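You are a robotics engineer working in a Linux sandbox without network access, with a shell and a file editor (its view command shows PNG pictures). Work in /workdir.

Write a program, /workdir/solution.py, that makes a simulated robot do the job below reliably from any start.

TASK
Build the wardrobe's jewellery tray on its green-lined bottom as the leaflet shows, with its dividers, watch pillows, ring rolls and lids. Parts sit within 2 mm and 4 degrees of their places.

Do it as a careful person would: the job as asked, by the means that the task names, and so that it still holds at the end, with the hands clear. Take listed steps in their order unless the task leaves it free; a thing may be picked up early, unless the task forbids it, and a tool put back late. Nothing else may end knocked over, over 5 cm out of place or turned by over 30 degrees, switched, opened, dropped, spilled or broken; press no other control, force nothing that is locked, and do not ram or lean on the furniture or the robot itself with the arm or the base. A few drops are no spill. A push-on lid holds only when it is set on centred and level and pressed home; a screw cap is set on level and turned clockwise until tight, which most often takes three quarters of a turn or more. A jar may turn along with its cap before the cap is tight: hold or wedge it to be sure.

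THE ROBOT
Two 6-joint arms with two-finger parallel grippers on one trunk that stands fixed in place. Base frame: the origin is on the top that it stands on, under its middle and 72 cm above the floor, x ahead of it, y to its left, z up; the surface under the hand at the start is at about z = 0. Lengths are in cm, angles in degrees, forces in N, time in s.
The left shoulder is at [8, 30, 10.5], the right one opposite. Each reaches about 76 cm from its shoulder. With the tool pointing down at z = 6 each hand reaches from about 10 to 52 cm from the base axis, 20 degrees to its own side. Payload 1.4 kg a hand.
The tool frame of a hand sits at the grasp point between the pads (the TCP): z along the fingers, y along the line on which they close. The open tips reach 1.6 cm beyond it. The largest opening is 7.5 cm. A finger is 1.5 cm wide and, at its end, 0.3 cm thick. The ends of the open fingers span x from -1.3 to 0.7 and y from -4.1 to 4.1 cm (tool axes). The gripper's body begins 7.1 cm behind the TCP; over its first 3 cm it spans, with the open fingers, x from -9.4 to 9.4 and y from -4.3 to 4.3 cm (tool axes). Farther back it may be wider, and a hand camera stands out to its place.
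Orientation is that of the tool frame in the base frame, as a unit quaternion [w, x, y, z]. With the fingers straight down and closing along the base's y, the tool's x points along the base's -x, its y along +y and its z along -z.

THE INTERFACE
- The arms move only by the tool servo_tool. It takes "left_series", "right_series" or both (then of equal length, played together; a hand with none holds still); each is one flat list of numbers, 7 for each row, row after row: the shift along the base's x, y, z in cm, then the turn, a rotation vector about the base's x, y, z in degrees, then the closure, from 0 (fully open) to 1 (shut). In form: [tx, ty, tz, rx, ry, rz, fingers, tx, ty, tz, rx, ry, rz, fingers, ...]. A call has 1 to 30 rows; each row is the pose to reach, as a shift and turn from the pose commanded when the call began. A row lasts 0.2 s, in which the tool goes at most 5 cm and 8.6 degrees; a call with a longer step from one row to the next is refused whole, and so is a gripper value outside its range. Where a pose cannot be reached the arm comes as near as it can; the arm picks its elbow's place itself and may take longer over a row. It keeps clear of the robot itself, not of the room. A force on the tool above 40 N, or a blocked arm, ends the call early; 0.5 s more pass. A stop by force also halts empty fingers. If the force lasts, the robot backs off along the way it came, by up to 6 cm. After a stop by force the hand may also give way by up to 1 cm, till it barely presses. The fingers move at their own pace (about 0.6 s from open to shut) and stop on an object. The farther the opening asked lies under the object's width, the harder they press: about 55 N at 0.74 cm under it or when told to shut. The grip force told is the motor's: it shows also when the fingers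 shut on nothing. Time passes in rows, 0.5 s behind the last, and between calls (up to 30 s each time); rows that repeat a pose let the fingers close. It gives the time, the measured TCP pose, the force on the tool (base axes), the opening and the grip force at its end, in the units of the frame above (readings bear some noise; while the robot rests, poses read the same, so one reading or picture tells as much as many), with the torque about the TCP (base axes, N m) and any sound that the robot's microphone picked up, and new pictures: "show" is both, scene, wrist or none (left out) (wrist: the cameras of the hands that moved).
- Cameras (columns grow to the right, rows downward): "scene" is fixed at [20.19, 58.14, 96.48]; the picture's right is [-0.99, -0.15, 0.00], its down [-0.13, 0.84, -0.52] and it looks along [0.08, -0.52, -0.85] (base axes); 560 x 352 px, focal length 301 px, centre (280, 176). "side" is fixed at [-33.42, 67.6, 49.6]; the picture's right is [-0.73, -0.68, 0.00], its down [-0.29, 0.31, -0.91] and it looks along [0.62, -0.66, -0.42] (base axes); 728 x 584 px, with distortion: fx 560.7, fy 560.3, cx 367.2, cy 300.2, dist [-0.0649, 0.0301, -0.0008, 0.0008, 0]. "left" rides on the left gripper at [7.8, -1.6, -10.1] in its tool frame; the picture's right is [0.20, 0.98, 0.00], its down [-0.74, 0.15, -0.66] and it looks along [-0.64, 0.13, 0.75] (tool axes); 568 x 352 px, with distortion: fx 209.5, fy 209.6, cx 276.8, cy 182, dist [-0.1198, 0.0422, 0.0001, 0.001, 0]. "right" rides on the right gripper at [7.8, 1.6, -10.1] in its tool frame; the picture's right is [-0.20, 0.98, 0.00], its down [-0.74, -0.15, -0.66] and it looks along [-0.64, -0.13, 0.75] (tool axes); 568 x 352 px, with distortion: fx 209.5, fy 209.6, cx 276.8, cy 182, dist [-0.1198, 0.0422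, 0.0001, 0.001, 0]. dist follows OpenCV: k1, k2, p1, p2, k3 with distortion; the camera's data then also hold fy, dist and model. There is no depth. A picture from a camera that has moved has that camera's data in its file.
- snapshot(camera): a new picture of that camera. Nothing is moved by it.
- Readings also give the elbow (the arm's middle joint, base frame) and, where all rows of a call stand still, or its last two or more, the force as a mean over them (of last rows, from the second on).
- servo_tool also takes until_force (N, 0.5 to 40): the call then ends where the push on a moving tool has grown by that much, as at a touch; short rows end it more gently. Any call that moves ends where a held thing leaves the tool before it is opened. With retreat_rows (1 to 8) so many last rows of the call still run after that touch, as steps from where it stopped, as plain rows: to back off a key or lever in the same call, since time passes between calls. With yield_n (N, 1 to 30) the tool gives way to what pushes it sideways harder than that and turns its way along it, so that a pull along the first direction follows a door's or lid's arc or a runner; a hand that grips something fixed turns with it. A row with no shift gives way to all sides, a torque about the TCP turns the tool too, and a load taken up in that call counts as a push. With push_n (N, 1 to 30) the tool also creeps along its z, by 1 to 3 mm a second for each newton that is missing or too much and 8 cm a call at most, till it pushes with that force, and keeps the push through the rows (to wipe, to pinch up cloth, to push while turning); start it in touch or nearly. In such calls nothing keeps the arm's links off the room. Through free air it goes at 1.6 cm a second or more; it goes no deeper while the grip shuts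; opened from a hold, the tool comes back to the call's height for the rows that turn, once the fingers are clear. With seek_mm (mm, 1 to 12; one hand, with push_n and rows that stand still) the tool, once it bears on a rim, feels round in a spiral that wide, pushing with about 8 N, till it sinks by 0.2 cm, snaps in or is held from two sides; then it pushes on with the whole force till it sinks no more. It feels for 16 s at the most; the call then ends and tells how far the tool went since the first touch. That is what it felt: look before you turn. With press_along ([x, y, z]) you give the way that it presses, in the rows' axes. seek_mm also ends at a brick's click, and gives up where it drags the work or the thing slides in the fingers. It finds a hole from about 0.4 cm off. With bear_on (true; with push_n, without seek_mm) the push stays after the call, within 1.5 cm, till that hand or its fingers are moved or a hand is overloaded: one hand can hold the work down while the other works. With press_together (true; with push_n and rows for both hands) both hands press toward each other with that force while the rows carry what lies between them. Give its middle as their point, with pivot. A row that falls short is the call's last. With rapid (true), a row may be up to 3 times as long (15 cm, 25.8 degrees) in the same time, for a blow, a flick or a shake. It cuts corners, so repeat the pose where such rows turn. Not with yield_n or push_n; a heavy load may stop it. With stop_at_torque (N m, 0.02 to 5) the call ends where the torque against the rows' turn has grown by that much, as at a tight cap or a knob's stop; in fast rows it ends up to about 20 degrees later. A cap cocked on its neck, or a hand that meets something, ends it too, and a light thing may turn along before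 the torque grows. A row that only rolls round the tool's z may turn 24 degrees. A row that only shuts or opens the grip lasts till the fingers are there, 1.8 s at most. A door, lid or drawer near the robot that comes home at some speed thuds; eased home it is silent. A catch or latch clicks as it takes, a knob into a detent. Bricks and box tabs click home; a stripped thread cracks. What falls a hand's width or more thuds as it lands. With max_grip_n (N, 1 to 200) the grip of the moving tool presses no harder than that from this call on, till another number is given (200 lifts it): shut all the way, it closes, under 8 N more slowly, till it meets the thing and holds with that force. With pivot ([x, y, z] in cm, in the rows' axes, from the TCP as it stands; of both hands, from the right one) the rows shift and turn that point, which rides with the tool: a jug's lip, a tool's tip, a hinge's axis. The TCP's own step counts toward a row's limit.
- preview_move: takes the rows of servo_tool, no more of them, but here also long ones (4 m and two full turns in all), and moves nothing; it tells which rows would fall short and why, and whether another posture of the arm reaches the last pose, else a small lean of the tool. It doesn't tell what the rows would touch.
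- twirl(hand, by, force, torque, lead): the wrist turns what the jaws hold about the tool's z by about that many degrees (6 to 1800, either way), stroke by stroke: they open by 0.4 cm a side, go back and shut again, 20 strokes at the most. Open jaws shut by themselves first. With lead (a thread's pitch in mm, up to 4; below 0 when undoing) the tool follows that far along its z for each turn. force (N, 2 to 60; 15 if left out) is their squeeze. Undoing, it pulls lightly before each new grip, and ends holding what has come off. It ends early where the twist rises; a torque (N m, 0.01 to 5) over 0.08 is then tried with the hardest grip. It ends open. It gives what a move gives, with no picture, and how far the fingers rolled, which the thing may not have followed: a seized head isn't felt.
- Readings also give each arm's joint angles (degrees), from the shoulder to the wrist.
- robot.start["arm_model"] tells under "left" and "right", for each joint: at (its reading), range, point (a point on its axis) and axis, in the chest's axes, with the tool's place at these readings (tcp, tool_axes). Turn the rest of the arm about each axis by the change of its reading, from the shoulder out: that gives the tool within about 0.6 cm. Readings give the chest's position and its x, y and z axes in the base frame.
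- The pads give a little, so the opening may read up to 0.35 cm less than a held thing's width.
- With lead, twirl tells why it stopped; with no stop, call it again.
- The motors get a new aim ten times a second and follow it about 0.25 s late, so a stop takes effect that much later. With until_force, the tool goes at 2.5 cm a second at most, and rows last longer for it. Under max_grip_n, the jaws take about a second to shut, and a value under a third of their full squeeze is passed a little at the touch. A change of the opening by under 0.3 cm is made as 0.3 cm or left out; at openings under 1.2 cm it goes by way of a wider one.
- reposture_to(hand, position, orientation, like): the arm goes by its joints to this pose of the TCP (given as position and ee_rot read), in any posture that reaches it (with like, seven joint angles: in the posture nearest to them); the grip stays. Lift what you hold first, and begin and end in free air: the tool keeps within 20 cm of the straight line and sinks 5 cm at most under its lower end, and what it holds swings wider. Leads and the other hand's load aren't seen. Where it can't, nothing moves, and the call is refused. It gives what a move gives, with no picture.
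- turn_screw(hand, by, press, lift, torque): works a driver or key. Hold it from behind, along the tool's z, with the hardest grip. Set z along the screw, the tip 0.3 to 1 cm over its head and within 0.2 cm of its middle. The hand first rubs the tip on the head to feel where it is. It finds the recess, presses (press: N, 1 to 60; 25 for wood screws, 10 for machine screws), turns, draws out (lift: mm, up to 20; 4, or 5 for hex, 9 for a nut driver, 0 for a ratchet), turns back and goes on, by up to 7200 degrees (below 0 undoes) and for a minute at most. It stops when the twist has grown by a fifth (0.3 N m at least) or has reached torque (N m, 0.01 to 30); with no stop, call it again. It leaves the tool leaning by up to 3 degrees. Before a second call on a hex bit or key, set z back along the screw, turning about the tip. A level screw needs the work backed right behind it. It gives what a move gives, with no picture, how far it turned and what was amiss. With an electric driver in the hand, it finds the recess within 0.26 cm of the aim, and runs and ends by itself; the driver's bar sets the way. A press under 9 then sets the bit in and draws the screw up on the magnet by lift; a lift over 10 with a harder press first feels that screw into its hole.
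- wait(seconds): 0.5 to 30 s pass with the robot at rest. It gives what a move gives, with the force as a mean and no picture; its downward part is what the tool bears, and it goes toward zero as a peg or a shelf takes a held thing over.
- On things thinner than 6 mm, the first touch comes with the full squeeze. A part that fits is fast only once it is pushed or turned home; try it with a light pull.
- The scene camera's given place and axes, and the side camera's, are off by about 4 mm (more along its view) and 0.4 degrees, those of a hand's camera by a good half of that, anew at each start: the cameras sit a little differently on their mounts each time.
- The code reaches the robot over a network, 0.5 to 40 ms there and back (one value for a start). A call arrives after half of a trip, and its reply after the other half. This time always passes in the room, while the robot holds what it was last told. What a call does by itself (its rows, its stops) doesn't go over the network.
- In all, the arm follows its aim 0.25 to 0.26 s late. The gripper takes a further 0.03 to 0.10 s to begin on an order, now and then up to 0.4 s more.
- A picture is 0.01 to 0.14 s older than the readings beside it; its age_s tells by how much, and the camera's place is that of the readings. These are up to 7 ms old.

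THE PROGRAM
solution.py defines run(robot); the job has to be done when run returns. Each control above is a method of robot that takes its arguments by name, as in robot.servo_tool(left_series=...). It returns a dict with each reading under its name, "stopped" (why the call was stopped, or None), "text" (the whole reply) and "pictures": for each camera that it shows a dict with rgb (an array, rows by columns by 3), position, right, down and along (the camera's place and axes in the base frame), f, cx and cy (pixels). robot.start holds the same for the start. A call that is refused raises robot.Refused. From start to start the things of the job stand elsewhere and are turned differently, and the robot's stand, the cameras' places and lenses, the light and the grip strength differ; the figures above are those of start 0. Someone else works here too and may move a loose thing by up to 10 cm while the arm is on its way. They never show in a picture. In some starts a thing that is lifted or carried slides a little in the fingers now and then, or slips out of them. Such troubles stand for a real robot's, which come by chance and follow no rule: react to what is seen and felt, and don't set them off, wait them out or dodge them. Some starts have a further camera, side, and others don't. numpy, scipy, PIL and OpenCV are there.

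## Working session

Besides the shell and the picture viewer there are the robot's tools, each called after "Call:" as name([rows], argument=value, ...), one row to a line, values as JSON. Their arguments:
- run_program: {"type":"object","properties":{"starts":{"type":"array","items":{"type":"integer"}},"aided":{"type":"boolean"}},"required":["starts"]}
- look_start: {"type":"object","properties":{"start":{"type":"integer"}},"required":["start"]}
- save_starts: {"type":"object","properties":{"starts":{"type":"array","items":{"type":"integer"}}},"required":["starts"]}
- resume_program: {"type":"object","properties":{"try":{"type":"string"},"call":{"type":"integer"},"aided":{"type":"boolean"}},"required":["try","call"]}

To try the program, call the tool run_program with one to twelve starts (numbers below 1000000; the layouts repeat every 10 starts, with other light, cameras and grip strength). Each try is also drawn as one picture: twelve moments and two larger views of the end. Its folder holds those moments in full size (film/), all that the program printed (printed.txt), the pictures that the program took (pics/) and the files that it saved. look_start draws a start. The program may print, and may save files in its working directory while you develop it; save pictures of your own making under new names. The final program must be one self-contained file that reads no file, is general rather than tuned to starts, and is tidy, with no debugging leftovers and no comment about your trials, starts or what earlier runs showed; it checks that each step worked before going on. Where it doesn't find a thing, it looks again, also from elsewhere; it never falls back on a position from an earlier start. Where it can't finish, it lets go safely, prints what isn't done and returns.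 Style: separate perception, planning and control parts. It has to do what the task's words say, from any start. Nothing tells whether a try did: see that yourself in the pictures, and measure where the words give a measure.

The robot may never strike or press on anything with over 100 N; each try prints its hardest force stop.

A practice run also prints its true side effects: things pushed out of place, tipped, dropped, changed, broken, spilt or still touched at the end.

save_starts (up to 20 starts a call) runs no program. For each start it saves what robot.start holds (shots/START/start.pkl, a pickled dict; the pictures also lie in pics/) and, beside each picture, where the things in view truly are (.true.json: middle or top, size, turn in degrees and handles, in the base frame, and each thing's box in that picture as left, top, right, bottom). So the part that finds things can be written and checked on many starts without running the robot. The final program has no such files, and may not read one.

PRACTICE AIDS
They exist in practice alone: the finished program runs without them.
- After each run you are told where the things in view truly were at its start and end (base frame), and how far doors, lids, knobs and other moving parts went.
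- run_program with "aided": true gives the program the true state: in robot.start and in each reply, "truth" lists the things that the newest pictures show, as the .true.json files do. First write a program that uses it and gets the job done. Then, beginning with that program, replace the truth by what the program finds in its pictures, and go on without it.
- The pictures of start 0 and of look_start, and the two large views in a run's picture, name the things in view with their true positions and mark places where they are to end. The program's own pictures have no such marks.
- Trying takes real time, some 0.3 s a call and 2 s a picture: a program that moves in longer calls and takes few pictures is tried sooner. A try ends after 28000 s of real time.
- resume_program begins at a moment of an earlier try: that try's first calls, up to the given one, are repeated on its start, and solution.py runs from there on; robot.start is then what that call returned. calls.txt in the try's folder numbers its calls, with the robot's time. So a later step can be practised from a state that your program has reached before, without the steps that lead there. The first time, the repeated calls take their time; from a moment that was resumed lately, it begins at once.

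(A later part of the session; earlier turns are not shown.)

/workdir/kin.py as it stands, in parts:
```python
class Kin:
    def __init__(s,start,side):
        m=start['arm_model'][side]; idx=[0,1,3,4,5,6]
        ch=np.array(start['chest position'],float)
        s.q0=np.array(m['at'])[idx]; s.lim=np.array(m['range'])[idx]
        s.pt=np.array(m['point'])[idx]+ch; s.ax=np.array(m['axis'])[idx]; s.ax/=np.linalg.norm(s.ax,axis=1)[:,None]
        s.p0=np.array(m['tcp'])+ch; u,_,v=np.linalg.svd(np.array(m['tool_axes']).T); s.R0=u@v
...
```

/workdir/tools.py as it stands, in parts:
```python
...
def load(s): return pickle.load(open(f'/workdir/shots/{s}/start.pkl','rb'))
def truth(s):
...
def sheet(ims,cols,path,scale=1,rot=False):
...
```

```bash
cd /workdir; cat dev/core0.py; cat dev/geom.py; cat tools.py
```

```text
import itertools, numpy as np, cv2
from scipy.spatial import ConvexHull
def rot(v): return cv2.Rodrigues(np.radians(np.asarray(v,float)))[0]
def rotvec(R):
    from scipy.spatial.transform import Rotation
    return np.degrees(Rotation.from_matrix(R).as_rotvec())
def pose(p=(0,0,0),R=None):
    T=np.eye(4); T[:3,3]=p
    if R is not None: T[:3,:3]=R
    return T
def flat(x,y,z,yaw=0): return pose((x,y,z),rot((0,0,yaw)))
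def twist(d): return pose(d[:3],rot(d[3:]))
def untwist(T): return np.r_[T[:3,3],rotvec(T[:3,:3])]
def inv(T): return pose(-T[:3,:3].T@T[:3,3],T[:3,:3].T)
def apply(T,P): return np.asarray(P)@T[:3,:3].T+T[:3,3]
TABLE,WALNUT,GREEN,PINE,RED,CREAM,BRASS,BLACK=range(8)
class Solid:
    def __init__(s,cloud,material,smooth=True):
        s.material=material; s.smooth=smooth
        h=ConvexHull(cloud); s.cloud=np.asarray(cloud,float)[h.vertices]
        s.planes=np.unique(h.equations.round(5),axis=0)
        s.lo,s.hi=s.cloud.min(0),s.cloud.max(0)
def box(x,y,z,m): return Solid(np.array(list(itertools.product(x,y,z)),float),m,False)
def peg(x,y,rings,m):
    a=np.linspace(0,2*np.pi,16,endpoint=False)
    return Solid(np.array([[x+r*np.cos(t),y+r*np.sin(t),z] for r,z in rings for t in a]),m)
def cushion(size,r,m):
    d=np.array([v for v in itertools.product((0,.42,1),repeat=3) if max(v)==1]); d/=np.linalg.norm(d,axis=1)[:,None]
    core=np.array(size)/2-r
    return Solid(np.vstack([(core+r*d)*s for s in itertools.product((-1,1),repeat=3)])+[0,0,size[2]/2],m)
class Shape:
    def __init__(s,solids):
        s.solids=solids
        s.lo=np.min([b.lo for b in solids],0); s.hi=np.max([b.hi for b in solids],0)
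        boxes=[b for b in solids if not b.smooth]; rows=[]
        for k,b in enumerate(boxes):
            for ax in range(3):
                i,j=(ax+1)%3,(ax+2)%3; L=b.hi[ax]-b.lo[ax]
                if L<.2: continue
                n=max(2,int(L/.3)); f=(np.arange(n)+.5)/n
                for si,sj in itertools.product((0,1),repeat=2):
                    P=np.zeros((n,3)); P[:,ax]=b.lo[ax]+f*L; P[:,i]=(b.lo,b.hi)[si][i]; P[:,j]=(b.lo,b.hi)[sj][j]
                    quad=[]
                    for di,dj in ((-1,-1),(1,-1),(1,1),(-1,1)):
                        Q=P.copy(); Q[:,i]+=.004*di; Q[:,j]+=.004*dj
                        m=np.full(n,-1)
                        for c in boxes: m[((Q>c.lo)&(Q<c.hi)).all(1)]=c.material
                        quad.append(m)
                    a,b_,c_,d=quad
                    keep=~(((a==b_)&(c_==d))|((a==d)&(b_==c_)))&(np.min(quad,0)<0)
                    F=np.zeros((n,3)); F[:,ax]=f; F[:,i]=si; F[:,j]=sj
                    rows.append(np.c_[P,np.full(n,ax),np.full(n,L/n),np.full(n,solids.index(b)),F][keep])
        rows=np.vstack(rows) if rows else np.zeros((0,9))
        rows=rows[np.unique(rows[:,:4].round(3),axis=0,return_index=True)[1]]
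        s.points=rows[:,:3]; s.tangents=np.eye(3)[rows[:,3].astype(int)]*rows[:,4:5]; s.owner=rows[:,5].astype(int); s.frac=rows[:,6:9]
def cast(origin,rays,bodies):
    n=len(rays); depth=np.full(n,1e4); who=np.full(n,-1); mat=np.full(n,-1); normal=np.zeros((n,3))
    for k,(shape,T) in enumerate(bodies):
        o=T[:3,:3].T@(origin-T[:3,3]); d=rays@T[:3,:3]; d=np.where(np.abs(d)<1e-9,1e-9,d)
        a,b=(shape.lo-o)/d,(shape.hi-o)/d
        t0,t1=np.minimum(a,b).max(1),np.maximum(a,b).min(1)
        idx=np.nonzero((t0<t1)&(t1>0)&(t0<depth))[0]
        if not len(idx): continue
        d=d[idx]
        for s in shape.solids:
            den=d@s.planes[:,:3].T; den=np.where(np.abs(den)<1e-9,1e-9,den)
            t=-(s.planes[:,:3]@o+s.planes[:,3])/den
            ent=np.where(den<0,t,-1e9); face=ent.argmax(1); t0=ent.max(1); t1=np.where(den>0,t,1e9).min(1)
            hit=(t0<t1)&(t0>0)&(t0<depth[idx]); h=idx[hit]
            depth[h]=t0[hit]; who[h]=k; mat[h]=s.material
            normal[h]=0 if s.smooth else s.planes[face[hit],:3]@T[:3,:3].T
    return depth,who,mat,normal
class View:
    def __init__(s,pic):
        s.rgb=pic['rgb'].astype(np.float32); s.h,s.w=s.rgb.shape[:2]
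        u,_,v=np.linalg.svd(np.array([pic['right'],pic['down'],pic['along']]).T)
        s.T=pose(pic['position'],u@v); s.read=s.T.copy()
        s.f=np.array([pic['f'],pic.get('fy',pic['f'])]); s.c=np.array([pic['cx'],pic['cy']])+OFF
        s.dist=np.array(pic.get('dist',np.zeros(5)),float)
        s.K=np.array([[s.f[0],0,s.c[0]],[0,s.f[1],s.c[1]],[0,0,1]])
    def project(s,X,T=None):
        T=s.T if T is None else T
        Y=(X-T[:3,3])@T[:3,:3]; z=np.maximum(Y[...,2],1e-3)
        x,y=np.clip(Y[...,0]/z,-3,3),np.clip(Y[...,1]/z,-3,3); r=x*x+y*y; k1,k2,p1,p2,k3=s.dist
        g=1+r*(k1+r*(k2+r*k3))
        return np.stack([x*g+2*p1*x*y+p2*(r+2*x*x),y*g+p1*(r+2*y*y)+2*p2*x*y],-1)*s.f+s.c,Y[...,2]
    def rays(s,uv):
        x=cv2.undistortPointsIter(np.ascontiguousarray(uv,float).reshape(-1,1,2),s.K,s.dist,None,None,(3,20,1e-7)).reshape(-1,2)
        return np.c_[x,np.ones(len(x))]@s.T[:3,:3].T
    def inside(s,uv,m=0): return (uv[...,0]>m)&(uv[...,0]<s.w-1-m)&(uv[...,1]>m)&(uv[...,1]<s.h-1-m)
OFF=-.5
COL={TABLE:((0,0,-.1),(.04,.05,.3)),WALNUT:((.38,-.27,-.9),(.12,.14,.5)),GREEN:((-.36,-.18,-.65),(.12,.08,.3)),PINE:((.2,-.52,-.2),(.07,.22,.45)),
     RED:((1.25,.25,-1.1),(.35,.15,.4)),CREAM:((.09,-.19,-.05),(.04,.07,.25)),BRASS:((.25,-1.1,-.1),(.1,.3,.4)),BLACK:((0,0,-1.5),(.1,.1,.45))}
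def features(v):
    g=np.mgrid[5:60:1.5,-60:60:1.5].reshape(2,-1).T; uv,z=v.project(np.c_[g,0*g[:,0]]); ok=v.inside(uv,1)&(z>1)
    im=np.log(cv2.GaussianBlur(v.rgb,(0,0),.6)+6)
    F=np.dstack([im[...,0]-im[...,1],im[...,2]-im[...,1],im.mean(2)])
    px=F[uv[ok,1].astype(int),uv[ok,0].astype(int)]
    px=px[(px[:,2]>4.6)&(np.abs(px[:,0]+.02)<.12)&(np.abs(px[:,1]-.01)<.12)]
    return F-np.median(px,0)
def classes(F):
    L=np.dstack([np.exp(-.5*(((F-m)/s)**2).sum(2))/np.prod(s) for m,s in (COL[k] for k in range(8))])
    return (L/(L.sum(2,keepdims=True)+.3)).astype(np.float32)
def sample(img,uv):
    sh=uv.shape[:-1]; m=uv.reshape(-1,sh[-1],2).astype(np.float32)
    return cv2.remap(img,m,None,cv2.INTER_LINEAR,borderMode=cv2.BORDER_REPLICATE).reshape(*sh,-1)
def outline(v,shape,T):
    P,D,own,fr=[shape.points],[shape.tangents],[shape.owner],[shape.frac]
    eye=apply(inv(T),v.T[:3,3])
    for k,s in enumerate(shape.solids):
        if s.smooth:
            uv,z=v.project(apply(T,s.cloud))
            if z.min()<1: continue
            Y=apply(inv(v.T)@T,s.cloud)
            ring=s.cloud[cv2.convexHull((Y[:,:2]/Y[:,2:]).astype(np.float32),returnPoints=False)[:,0]]
            for a,b in zip(ring,np.roll(ring,-1,0)):
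                n=max(1,int(np.linalg.norm(b-a)/.3)); p=a+np.outer((np.arange(n)+.5)/n,b-a)
                P.append(p); D.append(np.tile((b-a)/n,(n,1))); own.append(np.full(n,k)); fr.append((p-s.lo)/(s.hi-s.lo))
    return np.vstack(P),np.vstack(D),np.concatenate(own),np.vstack(fr)
def predict(v,bodies,targets):
    out=[]
    for k in targets:
        shape,T=bodies[k]; P,D,own,fr=outline(v,shape,T)
        X=apply(T,P); uv,z=v.project(X); t=v.project(apply(T,P+D*.1))[0]-uv; L=np.linalg.norm(t,axis=1)+1e-9
        ok=(z>2)&v.inside(uv,4)&(L>.02)
        sm=np.array([s.smooth for s in shape.solids])[own]
        out.append(np.c_[np.full(len(P),k),P,uv,-t[:,1]/L,t[:,0]/L,z,L*10,sm,own,fr][ok])
    A=np.vstack(out)
    if not len(A): return None
    k,P,uv,n,z,L,sm=A[:,0].astype(int),A[:,1:4],A[:,4:6],A[:,6:8],A[:,8],A[:,9],A[:,10]>0
    offs=np.array([-2.2,-.3,.3,2.2])
    dep,who,mat,nor=[a.reshape(len(A),4,*a.shape[1:]) for a in cast(v.T[:3,3],v.rays(uv[:,None]+offs[None,:,None]*n[:,None]),bodies)]
    near=np.minimum(dep[:,1],dep[:,2]); tol=np.where(sm,1.2,.15+z*.012)
    own=((who[:,1]==k)&(np.abs(dep[:,1]-z)<tol))|((who[:,2]==k)&(np.abs(dep[:,2]-z)<tol))
    same=lambda a,b:(mat[:,a]==mat[:,b])&(np.abs(nor[:,a]-nor[:,b]).sum(1)<.3)
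    ok=own&(near>z-tol)&~same(1,2)&(mat!=BLACK).all(1)
    clean=same(0,1)&same(2,3)
    wz=np.array([apply(bodies[i][1],p)[2] for i,p in zip(k,P)])
    return {a:b[ok] for a,b in dict(body=k,P=P,uv=uv,n=n,z=z,L=L,clean=clean,mat=mat[:,[0,3]],mat0=mat[:,1:3],nor=nor[:,1:3],dep=dep[:,1:3],own=A[:,11].astype(int),frac=A[:,12:15],wz=wz,sm=sm).items()}
def match(v,E,reach):
    s=np.arange(-reach-2.5,reach+2.6,.5); n=E['n']; t=n[:,::-1]*[1,-1]
    at=E['uv'][:,None]+s[None,:,None]*n[:,None]
    prof=sum(sample(v.rgb,at+d*t[:,None]) for d in (-1,0,1))/3
    g=np.linalg.norm(prof[:,2:]-prof[:,:-2]+.7*np.pad(prof[:,4:]-prof[:,:-4],((0,0),(1,1),(0,0))),axis=2)/2.4
    g=np.pad(g,((0,0),(1,1)))
    pr=np.concatenate([sample(v.P[...,:4].copy(),at),sample(v.P[...,4:].copy(),at)],2)
    r=np.arange(len(n)); ml,mr=E['mat'].T
    pl=np.where(ml[:,None]>=0,pr[r,:,ml],1-pr[r,:,mr]); pp=np.where(mr[:,None]>=0,pr[r,:,mr],1-pr[r,:,ml])
    i=np.arange(5,len(s)-5)
    sc=(g[:,i]>=g[:,i-1])*(g[:,i]>g[:,i+1])*g[:,i]/(g[:,i]+12)*(.08+pl[:,i-4])*(.08+pp[:,i+4])*np.exp(-.5*(s[i]/(reach*.8))**2)
    b=sc.argmax(1); best=sc[r,b]; b=b+5
    a,c,d=g[r,b-1],g[r,b],g[r,b+1]
    off=s[b]+.25*(a-d)/np.minimum(a-2*c+d,-1e-6)
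    E['obs']=E['uv']+off[:,None]*n; E['g']=c; E['score']=best; E['off']=off
    E['w']=np.minimum(1,best/.25)*np.minimum(1,E['L']/3)*np.where(E['clean'],1,.15)*(c>3.5)*(best>.02)*np.where(E['wz']<.45,.15,1)
    return E
def fingers(side,width,grow=.25):
    out=[]; m=1 if side=='left' else -1
    secs=[(1.55,-.8,.6,.22),(-2,-3.3,.9,.6),(-5.5,-5,1.2,2.4),(-7.3,-5.5,1.2,2.4)]
    for sg in (-1,1):
        for a,b in zip(secs,secs[1:]):
            out.append(Solid(np.array([[x,sg*(width/2+y),z+grow] for z,x0,x1,t in (a,b) for x in (x0-grow,x1+grow) for y in (-grow*.6,t+grow)]),BLACK))
    out.append(box((-1.5,.7),sorted((m*(width/2-3.8),m*(width/2+2))),(-8,-6.1),BLACK))
    out.append(box((-9,.1),(-5.8,5.4) if m>0 else (-5.4,5.8),(-14,-6.9),BLACK))
    return Shape(out)
def draw(v,E,scale=2,obs=True):
    im=cv2.resize(v.rgb.astype(np.uint8),None,fx=scale,fy=scale,interpolation=cv2.INTER_CUBIC)
    if E is None: return im
    for i,u in enumerate(E['uv']):
        c=(0,255,255) if 'w' not in E or (E['w'][i]>.05 and abs(E['off'][i])<.8) else (255,0,255) if E['w'][i]>.05 else (0,0,255)
        x,y=((u+.5)*scale).astype(int); im[y:y+1+(scale>2),x:x+1+(scale>2)]=c
    return im
from core0 import *
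D0=dict(bt=.8,gx=11.9,gy=8.3,gt=.04,px=9.,py=8.9,pr=.3,
  e0=11.85,e1=12.95,ed=.4,d0=3.8,d1=4.5,dd=.4,  s0=2.6,s1=3.3,sd=.4, n0=3.8,n1=4.5,nz=1.8, m0=2.6,m1=3.3,mz=1.8,
  lt=.5,lp=.4,kr=.6,plx=3.7,ply=2.3,pilr=1.2,rolr=1.1,
  LW=27.,LT=1.2,LH=4.5,SW=17.3,ST=1.,LD=24.5,DT=.6,DH=3.6,SD=17.3,BX=27.,BY=19.,lx=8.3,ly=5.)
def spans(L,cuts):
    e=[-L/2]+sorted([s*c for c in cuts for s in (-1,1)])+[L/2]
    return list(zip(e[::2],e[1::2]))
def solids(d):
    g=type('d',(),d); S={}
    S['bottom']=[box((-g.BX/2,g.BX/2),(-g.BY/2,g.BY/2),(0,g.bt),WALNUT),box((-g.gx,g.gx),(-g.gy,g.gy),(g.bt,g.bt+g.gt),GREEN)]+[peg(x*g.px,y*g.py,[(g.pr,g.bt),(g.pr,1.65),(g.pr*.6,1.8)],PINE) for x in (-1,1) for y in (-1,1)]
    S['long tray wall']=[box((-g.LW/2,g.LW/2),(-g.LT/2,g.LT/2-g.ed),(0,g.LH),WALNUT)]+[box(x,(g.LT/2-g.ed,g.LT/2),(0,g.LH),WALNUT) for x in spans(g.LW,(g.e0,g.e1,g.d0,g.d1))]
    S['short tray wall']=[box((-g.SW/2,g.SW/2),(-g.ST/2,g.ST/2-g.sd),(0,g.LH),WALNUT)]+[box(x,(g.ST/2-g.sd,g.ST/2),(0,g.LH),WALNUT) for x in spans(g.SW,(g.s0,g.s1))]
    y=(-g.DT/2,g.DT/2)
    S['long divider']=[box((-g.LD/2,g.LD/2),y,(0,g.nz),PINE)]+[box(x,y,(g.nz,g.DH),PINE) for x in spans(g.LD,(g.n0,g.n1))]
    S['short divider']=[box((-g.SD/2,g.SD/2),y,(g.mz,g.DH),PINE)]+[box(x,y,(0,g.mz),PINE) for x in spans(g.SD,(g.m0,g.m1))]
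    S['cell lid']=[box((-g.lx/2,g.lx/2),(-g.ly/2,g.ly/2),(g.lp,g.lp+g.lt),WALNUT),box((-g.plx,g.plx),(-g.ply,g.ply),(0,g.lp),WALNUT),peg(0,0,[(g.kr,g.lp+g.lt),(g.kr,2.6)],BRASS)]
    S['watch pillow']=[cushion((7.2,5,3.8),g.pilr,CREAM)]
    S['ring roll']=[cushion((7.6,2.5,3.2),g.rolr,RED)]
    S['lined tray bottom']=S.pop('bottom')
    return S
def shapes(d): return {k:Shape(v) for k,v in solids(d).items()}
def q2R(q):
    from scipy.spatial.transform import Rotation
    return Rotation.from_quat([q[1],q[2],q[3],q[0]]).as_matrix()
def fitcam(v,bodies,fing,targets,sched=(22,14,8,4,2.5,2.5)):
    for reach in sched:
        E=predict(v,bodies+[(fing[0],v.T@fing[1])],targets)
        if E is None or len(E['z'])<10: return None
        match(v,E,reach)
        X=np.array([apply(bodies[k][1],p) for k,p in zip(E['body'],E['P'])])
        for it in range(6):
            res=lambda T:((v.project(X,T)[0]-E['obs'])*E['n']).sum(1)
            r=res(v.T); J=np.array([(res(v.T@twist(np.eye(6)[i]*1e-3))-r)/1e-3 for i in range(6)]).T
            c=max(.4,reach*.5*.7**it); w=E['w']/(1+(r/c)**2)**2
            W=np.diag(1/np.r_[1,1,1,4,4,4]**2)*c*c*4
            H=J.T@(J*w[:,None])+W
            v.T=v.T@twist(-np.linalg.solve(H,J.T@(w*r)+W@untwist(inv(v.read)@v.T)))
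    E['r']=r; E['H']=H
    return E
import pickle, json, numpy as np, cv2
def load(s): return pickle.load(open(f'/workdir/shots/{s}/start.pkl','rb'))
def truth(s):
    out={}
    import glob
    seen=[]
    for f in sorted(glob.glob(f'/workdir/shots/{s}/pics/*.true.json')):
        for t in json.load(open(f))['things']:
            key=(t['name'],tuple(t['centre']))
            if key not in out: out[key]=t
    return list(out.values())
def save(path,rgb,scale=1,interp=cv2.INTER_CUBIC):
    if scale!=1: rgb=cv2.resize(rgb,None,fx=scale,fy=scale,interpolation=interp)
    cv2.imwrite(path,rgb[...,::-1] if rgb.ndim==3 else rgb)
def sheet(ims,cols,path,scale=1,rot=False):
    ims=[i[::-1,::-1] if rot else i for i in ims]
    ims=[cv2.resize(i,None,fx=scale,fy=scale,interpolation=cv2.INTER_CUBIC if scale>1 else cv2.INTER_AREA) if scale!=1 else i for i in ims]
    h=max(i.shape[0] for i in ims); w=max(i.shape[1] for i in ims)
    rows=(len(ims)+cols-1)//cols
    S=np.zeros((rows*h,cols*w,3),np.uint8)
    for k,i in enumerate(ims):
        S[k//cols*h:k//cols*h+i.shape[0],k%cols*w:k%cols*w+i.shape[1]]=i
        cv2.putText(S,str(k),(k%cols*w+3,k//cols*h+14),0,.5,(255,255,0),1)
    save(path,S)
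```

```bash
cd /workdir; cat > /tmp/a.py <<'E'
import sys; sys.path.insert(0,'/workdir')
from tools import *
ims=[]
for s in range(10):
    st=load(s); ims.append(st['pictures']['scene']['rgb'])
    print(s,[ (k,v['rgb'].shape[:2],round(v['f'])) for k,v in st['pictures'].items()])
sheet(ims,3,'tmp/scenes.png')
E
python /tmp/a.py; cat dev/t2.py | head -70; cat body.py
```

```text
0 [('scene', (352, 560), 301), ('right', (352, 568), 210), ('left', (352, 568), 210), ('side', (584, 728), 561)]
1 [('scene', (352, 560), 352), ('right', (352, 568), 210), ('left', (352, 568), 210), ('side', (584, 728), 744)]
2 [('scene', (352, 560), 428), ('right', (352, 568), 210), ('left', (352, 568), 210), ('side', (584, 728), 499)]
3 [('scene', (352, 560), 397), ('right', (352, 568), 210), ('left', (352, 568), 210), ('side', (584, 728), 600)]
4 [('scene', (352, 560), 384), ('right', (352, 568), 210), ('left', (352, 568), 210), ('side', (584, 728), 706)]
5 [('scene', (352, 560), 431), ('right', (352, 568), 210), ('left', (352, 568), 210), ('side', (584, 728), 620)]
6 [('scene', (352, 560), 378), ('right', (352, 568), 210), ('left', (352, 568), 210), ('side', (584, 728), 566)]
7 [('scene', (352, 560), 240), ('right', (352, 568), 210), ('left', (352, 568), 210), ('side', (584, 728), 744)]
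8 [('scene', (352, 560), 307), ('right', (352, 568), 210), ('left', (352, 568), 210), ('side', (584, 728), 744)]
9 [('scene', (352, 560), 373), ('right', (352, 568), 210), ('left', (352, 568), 210), ('side', (584, 728), 744)]
import sys,pickle,time; sys.path[:0]=['/workdir','/workdir/dev']
from geom import *
import core0
from tools import sheet
d=dict(D0); d.update(px=8.5)
views=[]
for s in (10,20,30):
    st,L=pickle.load(open(f'/workdir/runs/006_start{s}/log.pkl','rb'))
    SH=shapes(d)
    names=[t['name'] for t in st['truth'] if t['name'] in SH]
    P0=[flat(*t['centre'][:2],t['foot_top_z'][0],t['yaw']) for t in st['truth'] if t['name'] in SH]
    bodies=[(SH[n],T) for n,T in zip(names,P0)]
    k=0
    for l in L:
        if not l['rep']['pictures']: continue
        k+=1
        if k%28 in (1,2,3,4,5): continue
        side=l['side']; r=l['rep']; v=View(r['pictures'][side]); v.P=classes(features(v)).astype(np.float16)
        v.tool=pose(r[side+'_position'],q2R(r[side+'_ee_rot'])); v.side=side; v.start=s; v.q=np.array(r[side+'_joint angles']); v.cmd=pose(l['cp'],l['cR']); v.force=r[side+'_wrist_force']
        v.fing=(fingers(side,r[side+'_gripper_width']),inv(v.read)@v.tool)
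        P=v.P; v.P=P.astype(np.float32); fitcam(v,bodies,v.fing,range(len(bodies))); v.P=P; v.rgb=v.rgb.astype(np.uint8)
        views.append(v)
poses=[T.copy() for T in P0]
free=['bt','gx','gy','px','py','pr','e0','e1','ed','d0','d1','s0','s1','sd','n0','n1','nz','m0','m1','mz','lt','lp','kr','plx','ply','pilr','rolr','LT','ST','DT','LH','DH','SW','LD','SD','LW','lx','ly']
off=np.zeros(2)
for it in range(6):
    SH=shapes(d); bodies=[(SH[n],T) for n,T in zip(names,poses)]
    S0=solids(d); Sd={f:solids({**d,f:d[f]+1e-3}) for f in free}
    nb=len(names); N=len(free)+6*nb+3
    H=np.zeros((N,N)); b=np.zeros(N); keep=[]; rr=[]
    for v in views:
        P=v.P; rgb=v.rgb; v.P=P.astype(np.float32); v.rgb=rgb.astype(np.float32)
        E=predict(v,bodies+[(v.fing[0],v.T@v.fing[1])],range(nb)); match(v,E,4 if it<3 else 2.5); v.P=P; v.rgb=rgb
        k=E['body']; Ts=np.array(poses)[k]; X=np.einsum('nij,nj->ni',Ts[:,:3,:3],E['P'])+Ts[:,:3,3]
        f=lambda X:((v.project(X)[0]-E['obs'])*E['n']).sum(1)
        r=f(X); g=np.array([(f(X+np.eye(3)[i]*1e-3)-r)/1e-3 for i in range(3)]).T
        gl=np.einsum('nij,ni->nj',Ts[:,:3,:3],g); J=np.zeros((len(r),N))
        for j in range(nb):
            m=k==j
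            if not m.any(): continue
            J[m,len(free)+6*j:len(free)+6*j+6]=np.c_[gl[m],np.radians(np.cross(E['P'][m],gl[m]))]
            n=names[j]
            for i,fr in enumerate(free):
                dlo=np.array([a.lo-c.lo for a,c in zip(Sd[fr][n],S0[n])])/1e-3; dhi=np.array([a.hi-c.hi for a,c in zip(Sd[fr][n],S0[n])])/1e-3
                o=E['own'][m]; J[m,i]=((dlo[o]*(1-E['frac'][m])+dhi[o]*E['frac'][m])*gl[m]).sum(1)
        J[:,-3:-1]=E['n']
        at=E['obs'][:,None]+np.array([-2,2])[None,:,None]*E['n'][:,None]; lum=sample(v.rgb,at).astype(float).sum(2)
        J[:,-1]=(lum[:,1]-lum[:,0])/(lum.sum(1)+1)
        if it==0: bias=0.
        r=r+J[:,-1]*bias
        gc=g@v.T[:3,:3]; Jc=-np.c_[gc,np.radians(np.cross(apply(inv(v.T),X),gc))]
        c=(1.5,1,.7,.5,.5,.5)[it]; w=E['w']/(1+(r/c)**2)**2*(E['z']<45)
        Hc=Jc.T@(Jc*w[:,None])+np.eye(6)*.1; Hx=Jc.T@(J*w[:,None]); bc=Jc.T@(w*r); Hi=np.linalg.inv(Hc)
        H+=J.T@(J*w[:,None])-Hx.T@Hi@Hx; b+=J.T@(w*r)-Hx.T@Hi@bc; keep.append((Hi,Hx,bc)); rr.append(r[(E['w']>.3)&(E['z']<45)]); v.E=E; v.H=Hc
    W=np.zeros(N); e=np.zeros(N); W[:len(free)]=1/.3**2; e[:len(free)]=[d[f]-D0[f] for f in free]
    for j in range(nb):
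        sl=slice(len(free)+6*j,len(free)+6*j+6); W[sl]=1/np.array([.04,.04,.005,.02 if 'wall' not in names[j] and 'div' not in names[j] else 1,.02,.4])**2; e[sl]=untwist(inv(P0[j])@poses[j])
    W[-3:]=1
    x=-np.linalg.solve(H+np.diag(W),b+W*e); sd=np.sqrt(np.diag(np.linalg.inv(H+np.diag(W))))
    for i,f in enumerate(free): d[f]+=x[i]
    for j in range(nb): poses[j]=poses[j]@twist(x[len(free)+6*j:len(free)+6*j+6])
    off+=x[-3:-1]; bias+=x[-1]
    for v,(Hi,Hx,bc) in zip(views,keep):
        v.T=v.T@twist(-Hi@(bc+Hx@x)); v.c=v.c+x[-3:-1]; v.K[:2,2]=v.c
    rr=np.concatenate(rr); print(it,'mad',np.median(abs(rr))/.6745,'off',off,'bias',bias)
print(' '.join('%s=%.3f(%.3f)'%(f,d[f],sd[i]) for i,f in enumerate(free)))
for n,a,T in zip(names,P0,poses): print(n,untwist(inv(a)@T).round(2))
for v in views: v.P=None; v.fing=None
pickle.dump((d,names,poses,views),open('/workdir/tmp/ba.pkl','wb'))
def run(robot):
    rng=np.random.default_rng(1)
    A={'right':Arm(robot,'right'),'left':Arm(robot,'left')}
    T=robot.start['truth']; T=T['things'] if isinstance(T,dict) else T
    bt=[t for t in T if 'bottom' in t['name']][0]['centre']
    for side,sg in (('left',1),('right',-1)):
        a=A[side]; home=a.p.copy(); homeR=a.R.copy()
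        a.move([a.p[0]-4,a.p[1],13.5])
        for g in (0.25,0.5,0.75,0.87,1.0,0.0): a.move(g=g,hold=4,show='wrist')
        n=0; tries=0
        while n<22 and tries<3000:
            tries+=1
            c=np.array(bt[:2]) if n<14 else np.array([28,sg*32.])
            p=np.r_[c+rng.uniform(-11,11,2),rng.uniform(9,19)]
            az=np.degrees(np.arctan2(p[1]-sg*30,p[0]-6))
            R=rv([0,0,az])@rv([rng.uniform(-8,8),-rng.uniform(0,22),0])@rv([0,0,rng.uniform(-95,95)])@DOWN
            if p[0]>38 or p[0]<18: continue
            ok=True; q=a.q()
            for f in np.linspace(0,1,8)[1:]:
                q,e,m=a.K.ik(a.p+(p-a.p)*f,rv(torv(R@a.R.T)*f)@a.R,q)
                if e>.05 or m<4: ok=False;break
            if not ok: continue
            a.move(p,R,hold=2,show='wrist'); n+=1
        a.move([30,sg*25,12],down(0,8))
        for ax in range(3):
            for d in [.1]*6+[-.1]*10:
                p=a.p.copy(); p[ax]+=d; a.move(p,hold=1)
        a.move(home,homeR)
    for l in LOG: l['rep'].pop('text',None)
    pickle.dump((robot.start,LOG),open('log.pkl','wb'))
```

View /workdir/tmp/scenes.png

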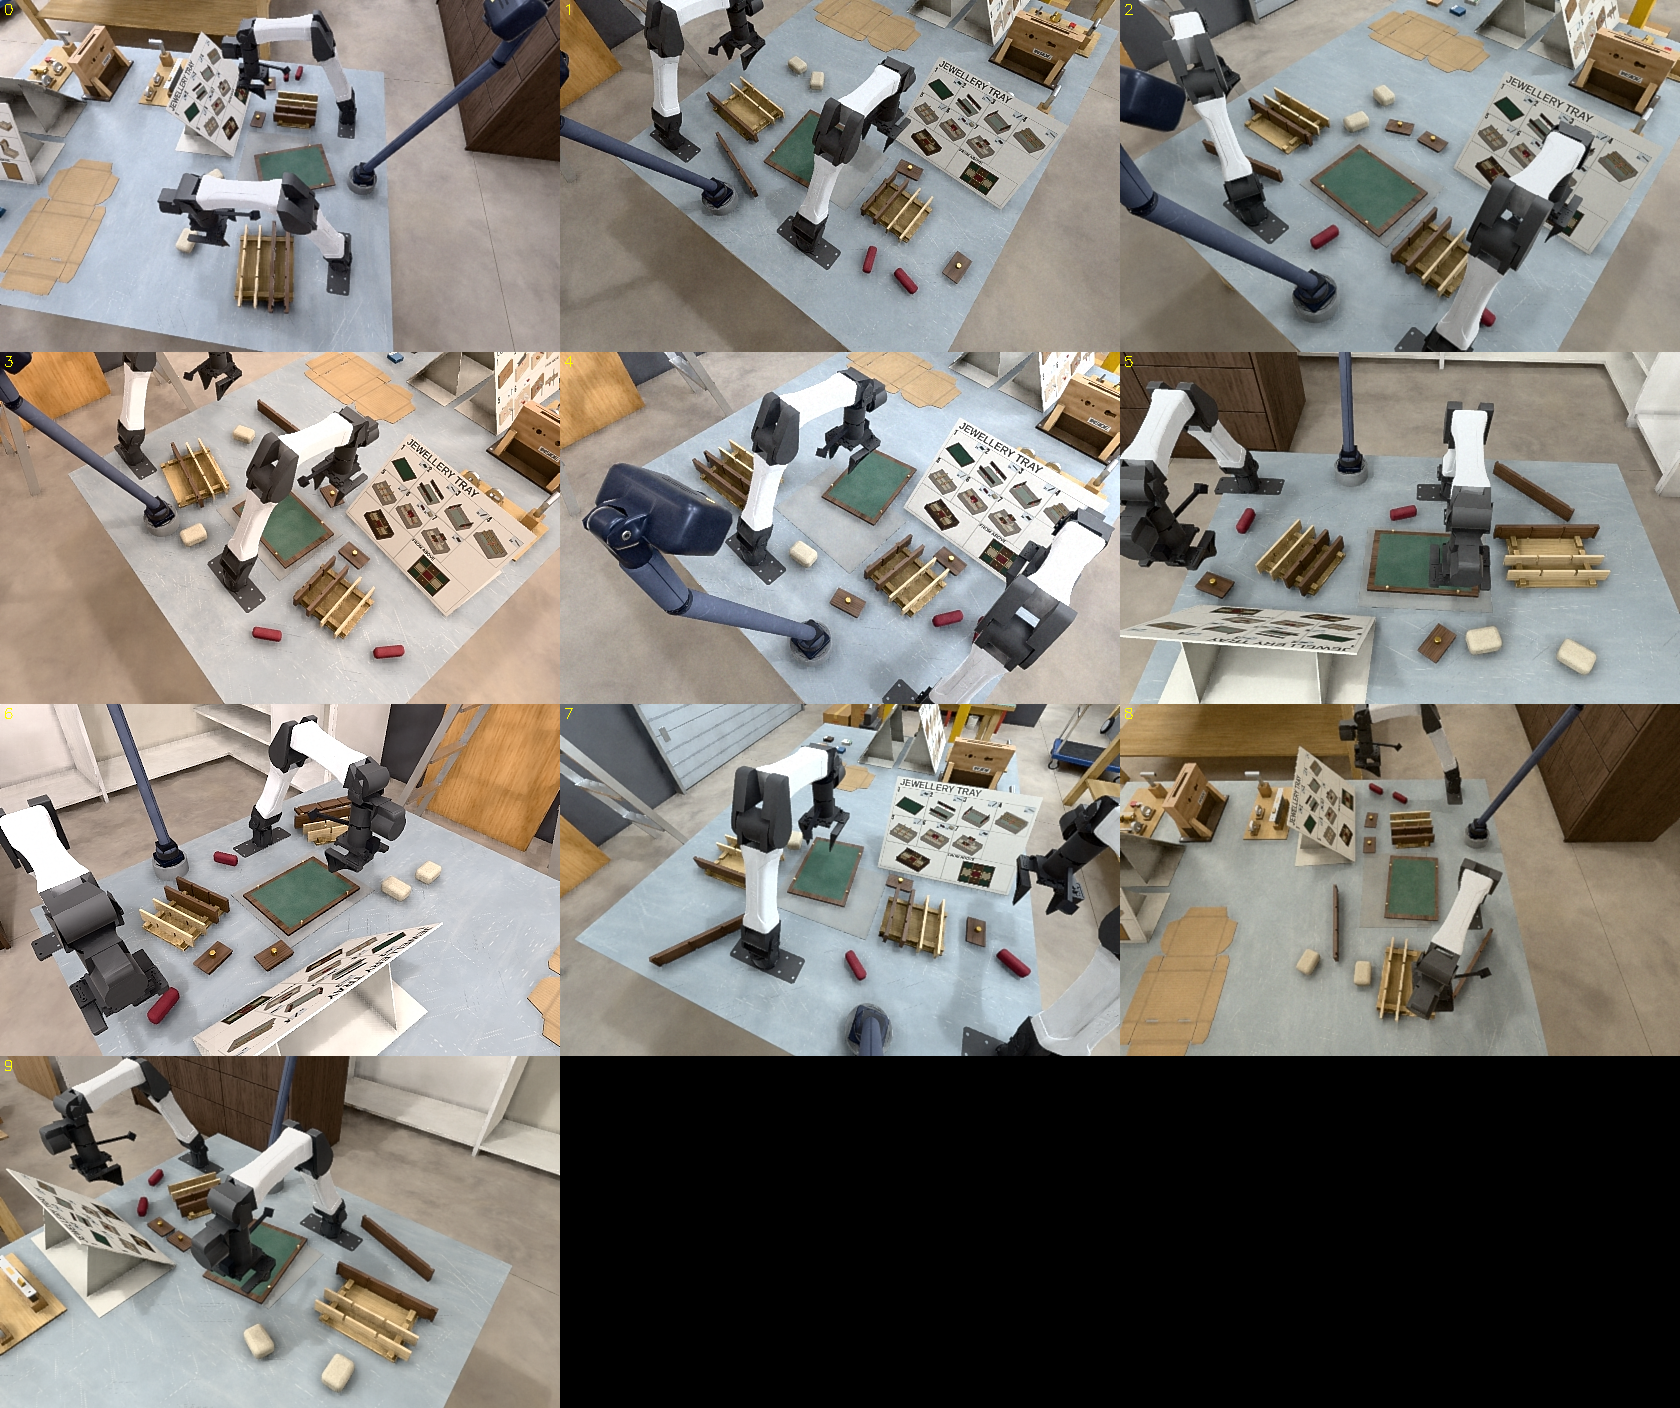

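```bash
cd /workdir; cat > /tmp/a.py <<'E'
import sys; sys.path.insert(0,'/workdir')
from tools import *
ab={'lined tray bottom':'B','long tray wall':'LW','short tray wall':'SW','long divider':'LD','short divider':'SD','watch pillow':'P','ring roll':'R','cell lid':'C','long board holder':'HL','short board holder':'HS','leaflet':'LF'}
for s in range(10):
    T={}
    for t in truth(s)+truth(s+10): T[(t['name'],tuple(np.round(t['centre'][:2])))]=t
    st=load(s)
    print('L%d'%s,'arms',np.round(st['left_position']),np.round(st['right_position']),' '.join('%s(%.0f,%.0f,%.0f%s)'%(ab.get(t['name'],t['name']),t['centre'][0],t['centre'][1],t['yaw'],'' if t.get('tilt',0)<3 else ' tilt%d'%t['tilt']) for t in sorted(T.values(),key=lambda t:list(ab).index(t['name']) if t['name'] in ab else 99)))
st=load(0); m=st['arm_model']['left']
for k,v in m.items(): print(k,v)
print(st.keys()); print(st['text'])
E
python /tmp/a.py; python -c "
import pickle,sys;sys.path[:0]=['/workdir','/workdir/dev']
d=pickle.load(open('/workdir/tmp/ba.pkl','rb'))[0];print({k:round(v,3) for k,v in d.items()})"
```

```text
L0 arms [40. 30. 12.] [ 40. -30.  12.] B(25,-2,-160) LW(22,34,-83) LW(27,35,97) SW(28,-24,-179) SW(28,-29,1) LD(31,35,-83) LD(36,36,-83) SD(28,-33,1) SD(28,-38,1) P(55,31,-100) P(53,7,46) R(29,-54,-97) R(35,-52,-85) C(43,-24,-95) C(41,-46,100) HL(29,35,-83)
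L1 arms [40. 30. 12.] [ 40. -30.  12.] B(32,-9,-176) LW(25,20,-97) LW(12,5,72) SW(31,-38,177) SW(30,-43,-3) LD(34,19,-97) LD(38,18,-97) SD(30,-48,-3) SD(30,-52,-3) P(59,19,81) P(57,8,-148) R(12,-48,-161) R(13,-59,-105) C(45,-41,-83) C(25,-69,177) HL(31,19,-97)
L2 arms [19. 63. 12.] [ 40. -30.  13.] B(32,13,-93) LW(15,46,-77) LW(32,50,91) SW(26,-7,180) SW(26,-12,0) LD(37,50,-89) LD(41,50,-89) SD(26,-16,0) SD(26,-21,0) P(63,34,74) P(48,33,-19) R(12,10,-11) R(21,-30,-95) C(56,22,-67) C(57,10,91) HL(34,50,-89)
L3 arms [40. 30. 12.] [ 40. -30.  12.] B(29,-23,-91) LW(56,10,-87) LW(15,10,78) SW(22,-45,-171) SW(23,-50,9) LD(20,9,-102) LD(24,8,-102) SD(24,-54,9) SD(24,-58,9) P(41,14,116) P(5,-11,170) R(3,-48,-49) R(24,-71,-33) C(48,-25,75) C(38,-45,-86) HS(24,-52,-81)
L4 arms [40. 30. 13.] [ 39. -30.  13.] B(48,25,-169) LW(14,55,-85) LW(18,55,95) SW(31,2,176) SW(30,-2,-4) LD(23,56,-85) LD(28,56,-85) SD(30,-7,-4) SD(30,-11,-4) P(38,64,127) P(15,20,97) R(28,-20,148) R(32,-27,20) C(14,1,105) C(43,-10,-93) LF(60,-10,-90)
L5 arms [40. 30. 11.] [ 40. -30.  12.] B(32,22,-91) LW(22,54,-87) LW(6,53,45) SW(36,-3,154) SW(34,-7,-26) LD(31,55,-87) LD(36,55,-87) SD(32,-11,-26) SD(30,-15,-26) P(56,56,-123) P(54,36,-76) R(16,16,-71) R(21,-26,171) C(54,26,145) C(42,-29,71) HS(33,-9,-116)
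L6 arms [40. 30. 12.] [ 40. -30.  12.] B(33,22,-90) LW(4,64,-107 tilt90) LW(13,55,67) SW(18,-0,-162) SW(20,-4,18) LD(17,53,-113) LD(21,52,-113) SD(21,-9,18) SD(22,-13,18) P(52,55,94) P(50,42,2) R(8,14,-151) R(40,-23,-69) C(45,2,-92) C(36,-9,-77) HS(20,-7,-72)
L7 arms [40. 30. 12.] [ 40. -30.  12.] B(41,27,5) LW(24,55,-91) LW(4,47,143) SW(30,3,-177) SW(30,-2,3) LD(33,55,-91) LD(38,55,-91) SD(30,-6,3) SD(31,-11,3) P(47,44,-162) P(57,56,-31) R(12,7,-129) R(28,-30,-122) C(44,3,-90) C(35,-21,-179) HL(31,55,-91)
L8 arms [19. 63. 12.] [ 40. -30.  12.] B(26,23,86) LW(9,52,55) LW(53,37,96) SW(26,2,-176) SW(26,-2,4) LD(31,57,-98) LD(35,56,-98) SD(26,-7,4) SD(27,-11,4) P(43,55,-92) P(61,51,-114) R(31,-23,-39) R(42,-29,-38) C(44,3,-90) C(43,-10,-96) HL(29,57,-98)
L9 arms [40. 30. 12.] [ 40. -30.  12.] B(29,20,10) LW(19,54,-86) LW(2,49,73) SW(24,-7,158) SW(22,-11,-22) LD(28,55,-86) LD(32,55,-86) SD(20,-15,-22) SD(18,-20,-22) P(44,57,3) P(49,39,69) R(24,-34,-156) R(37,-24,46) C(39,-2,-90) C(39,-12,-92) LF(56,-17,-93)
at [0.56, 24.92, 0.0, 75.07, 80.13, 89.59, 0.49]
range [[-148.0, 173.0], [-88.0, 118.0], [0.0, 0.0], [2.0, 175.0], [-88.0, 88.0], [2.0, 178.0], [-118.0, 118.0]]
point [[6.0, 30.0, -4.09], [8.0, 29.98, 0.0], [8.0, 29.98, 0.0], [19.12, 29.87, 23.95], [44.29, 29.63, 25.61], [48.23, 29.59, 18.2], [44.27, 29.6, 14.68]]
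axis [[0.0, 0.0, -1.0], [0.0097, 1.0, 0.0], [0.0, 0.0, 0.0], [0.0097, 1.0, 0.0], [0.0097, 1.0, 0.0], [1.0, -0.0097, -0.0021], [0.0022, 0.0072, 1.0]]
slides [False, False, False, False, False, False, False]
tcp [39.84, 29.51, 1.59]
tool_axes [[-1.0, 0.0011, 0.0022], [0.0011, 1.0, -0.0072], [-0.0022, -0.0072, -1.0]]
dict_keys(['stopped', 'text', 't', 'left_position', 'left_ee_rot', 'left_wrist_force', 'left_ft_torque', 'left_gripper_width', 'left_grip_force', 'left_joint angles', 'left_elbow', 'right_position', 'right_ee_rot', 'right_wrist_force', 'right_ft_torque', 'right_gripper_width', 'right_grip_force', 'right_joint angles', 'right_elbow', 'chest position', 'chest axes', 'pictures', 'arm_model'])
t: 0.0
left_position: [39.82, 29.52, 12.08]
left_ee_rot: [-0.001, 0.001, 1.0, -0.003]
left_wrist_force: [1.8, -0.2, 0.1]
left_ft_torque: [0.0, 0.03, 0.02]
left_gripper_width: 7.5
left_grip_force: 0.0
left_joint angles: [0.6, 24.9, 0.0, 75.1, 80.1, 89.6, 0.5]
left_elbow: [19.09, 29.88, 34.4]
right_position: [39.73, -29.58, 12.45]
right_ee_rot: [-0.007, 0.001, 1.0, 0.003]
right_wrist_force: [0.3, 0.1, 0.4]
right_ft_torque: [-0.02, -0.02, 0.01]
right_gripper_width: 7.5
right_grip_force: 0.1
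right_joint angles: [0.5, 25.5, 0.0, 73.6, 81.8, 89.7, 0.6]
right_elbow: [19.4, -29.89, 34.31]
chest position: [-0.01, 0.02, 10.49]
chest axes: [[1.0, 0.0, 0.0], [0.0, 1.0, 0.0], [0.0, 0.0, 1.0]]
{'bt': np.float64(0.85), 'gx': np.float64(11.858), 'gy': np.float64(8.261), 'gt': 0.04, 'px': np.float64(8.509), 'py': np.float64(8.906), 'pr': np.float64(0.281), 'e0': np.float64(11.877), 'e1': np.float64(12.938), 'ed': np.float64(0.396), 'd0': np.float64(3.877), 'd1': np.float64(4.517), 'dd': 0.4, 's0': np.float64(2.563), 's1': np.float64(3.249), 'sd': np.float64(0.406), 'n0': np.float64(3.867), 'n1': np.float64(4.532), 'nz': np.float64(1.703), 'm0': np.float64(2.56), 'm1': np.float64(3.251), 'mz': np.float64(1.822), 'lt': np.float64(0.647), 'lp': np.float64(0.391), 'kr': np.float64(0.601), 'plx': np.float64(3.825), 'ply': np.float64(2.479), 'pilr': np.float64(1.2), 'rolr': np.float64(1.1), 'LW': np.float64(27.007), 'LT': np.float64(1.206), 'LH': np.float64(4.466), 'SW': np.float64(17.28), 'ST': np.float64(0.97), 'LD': np.float64(24.457), 'DT': np.float64(0.592), 'DH': np.float64(3.515), 'SD': np.float64(17.257), 'BX': 27.0, 'BY': 19.0, 'lx': np.float64(8.244), 'ly': np.float64(4.897)}
```

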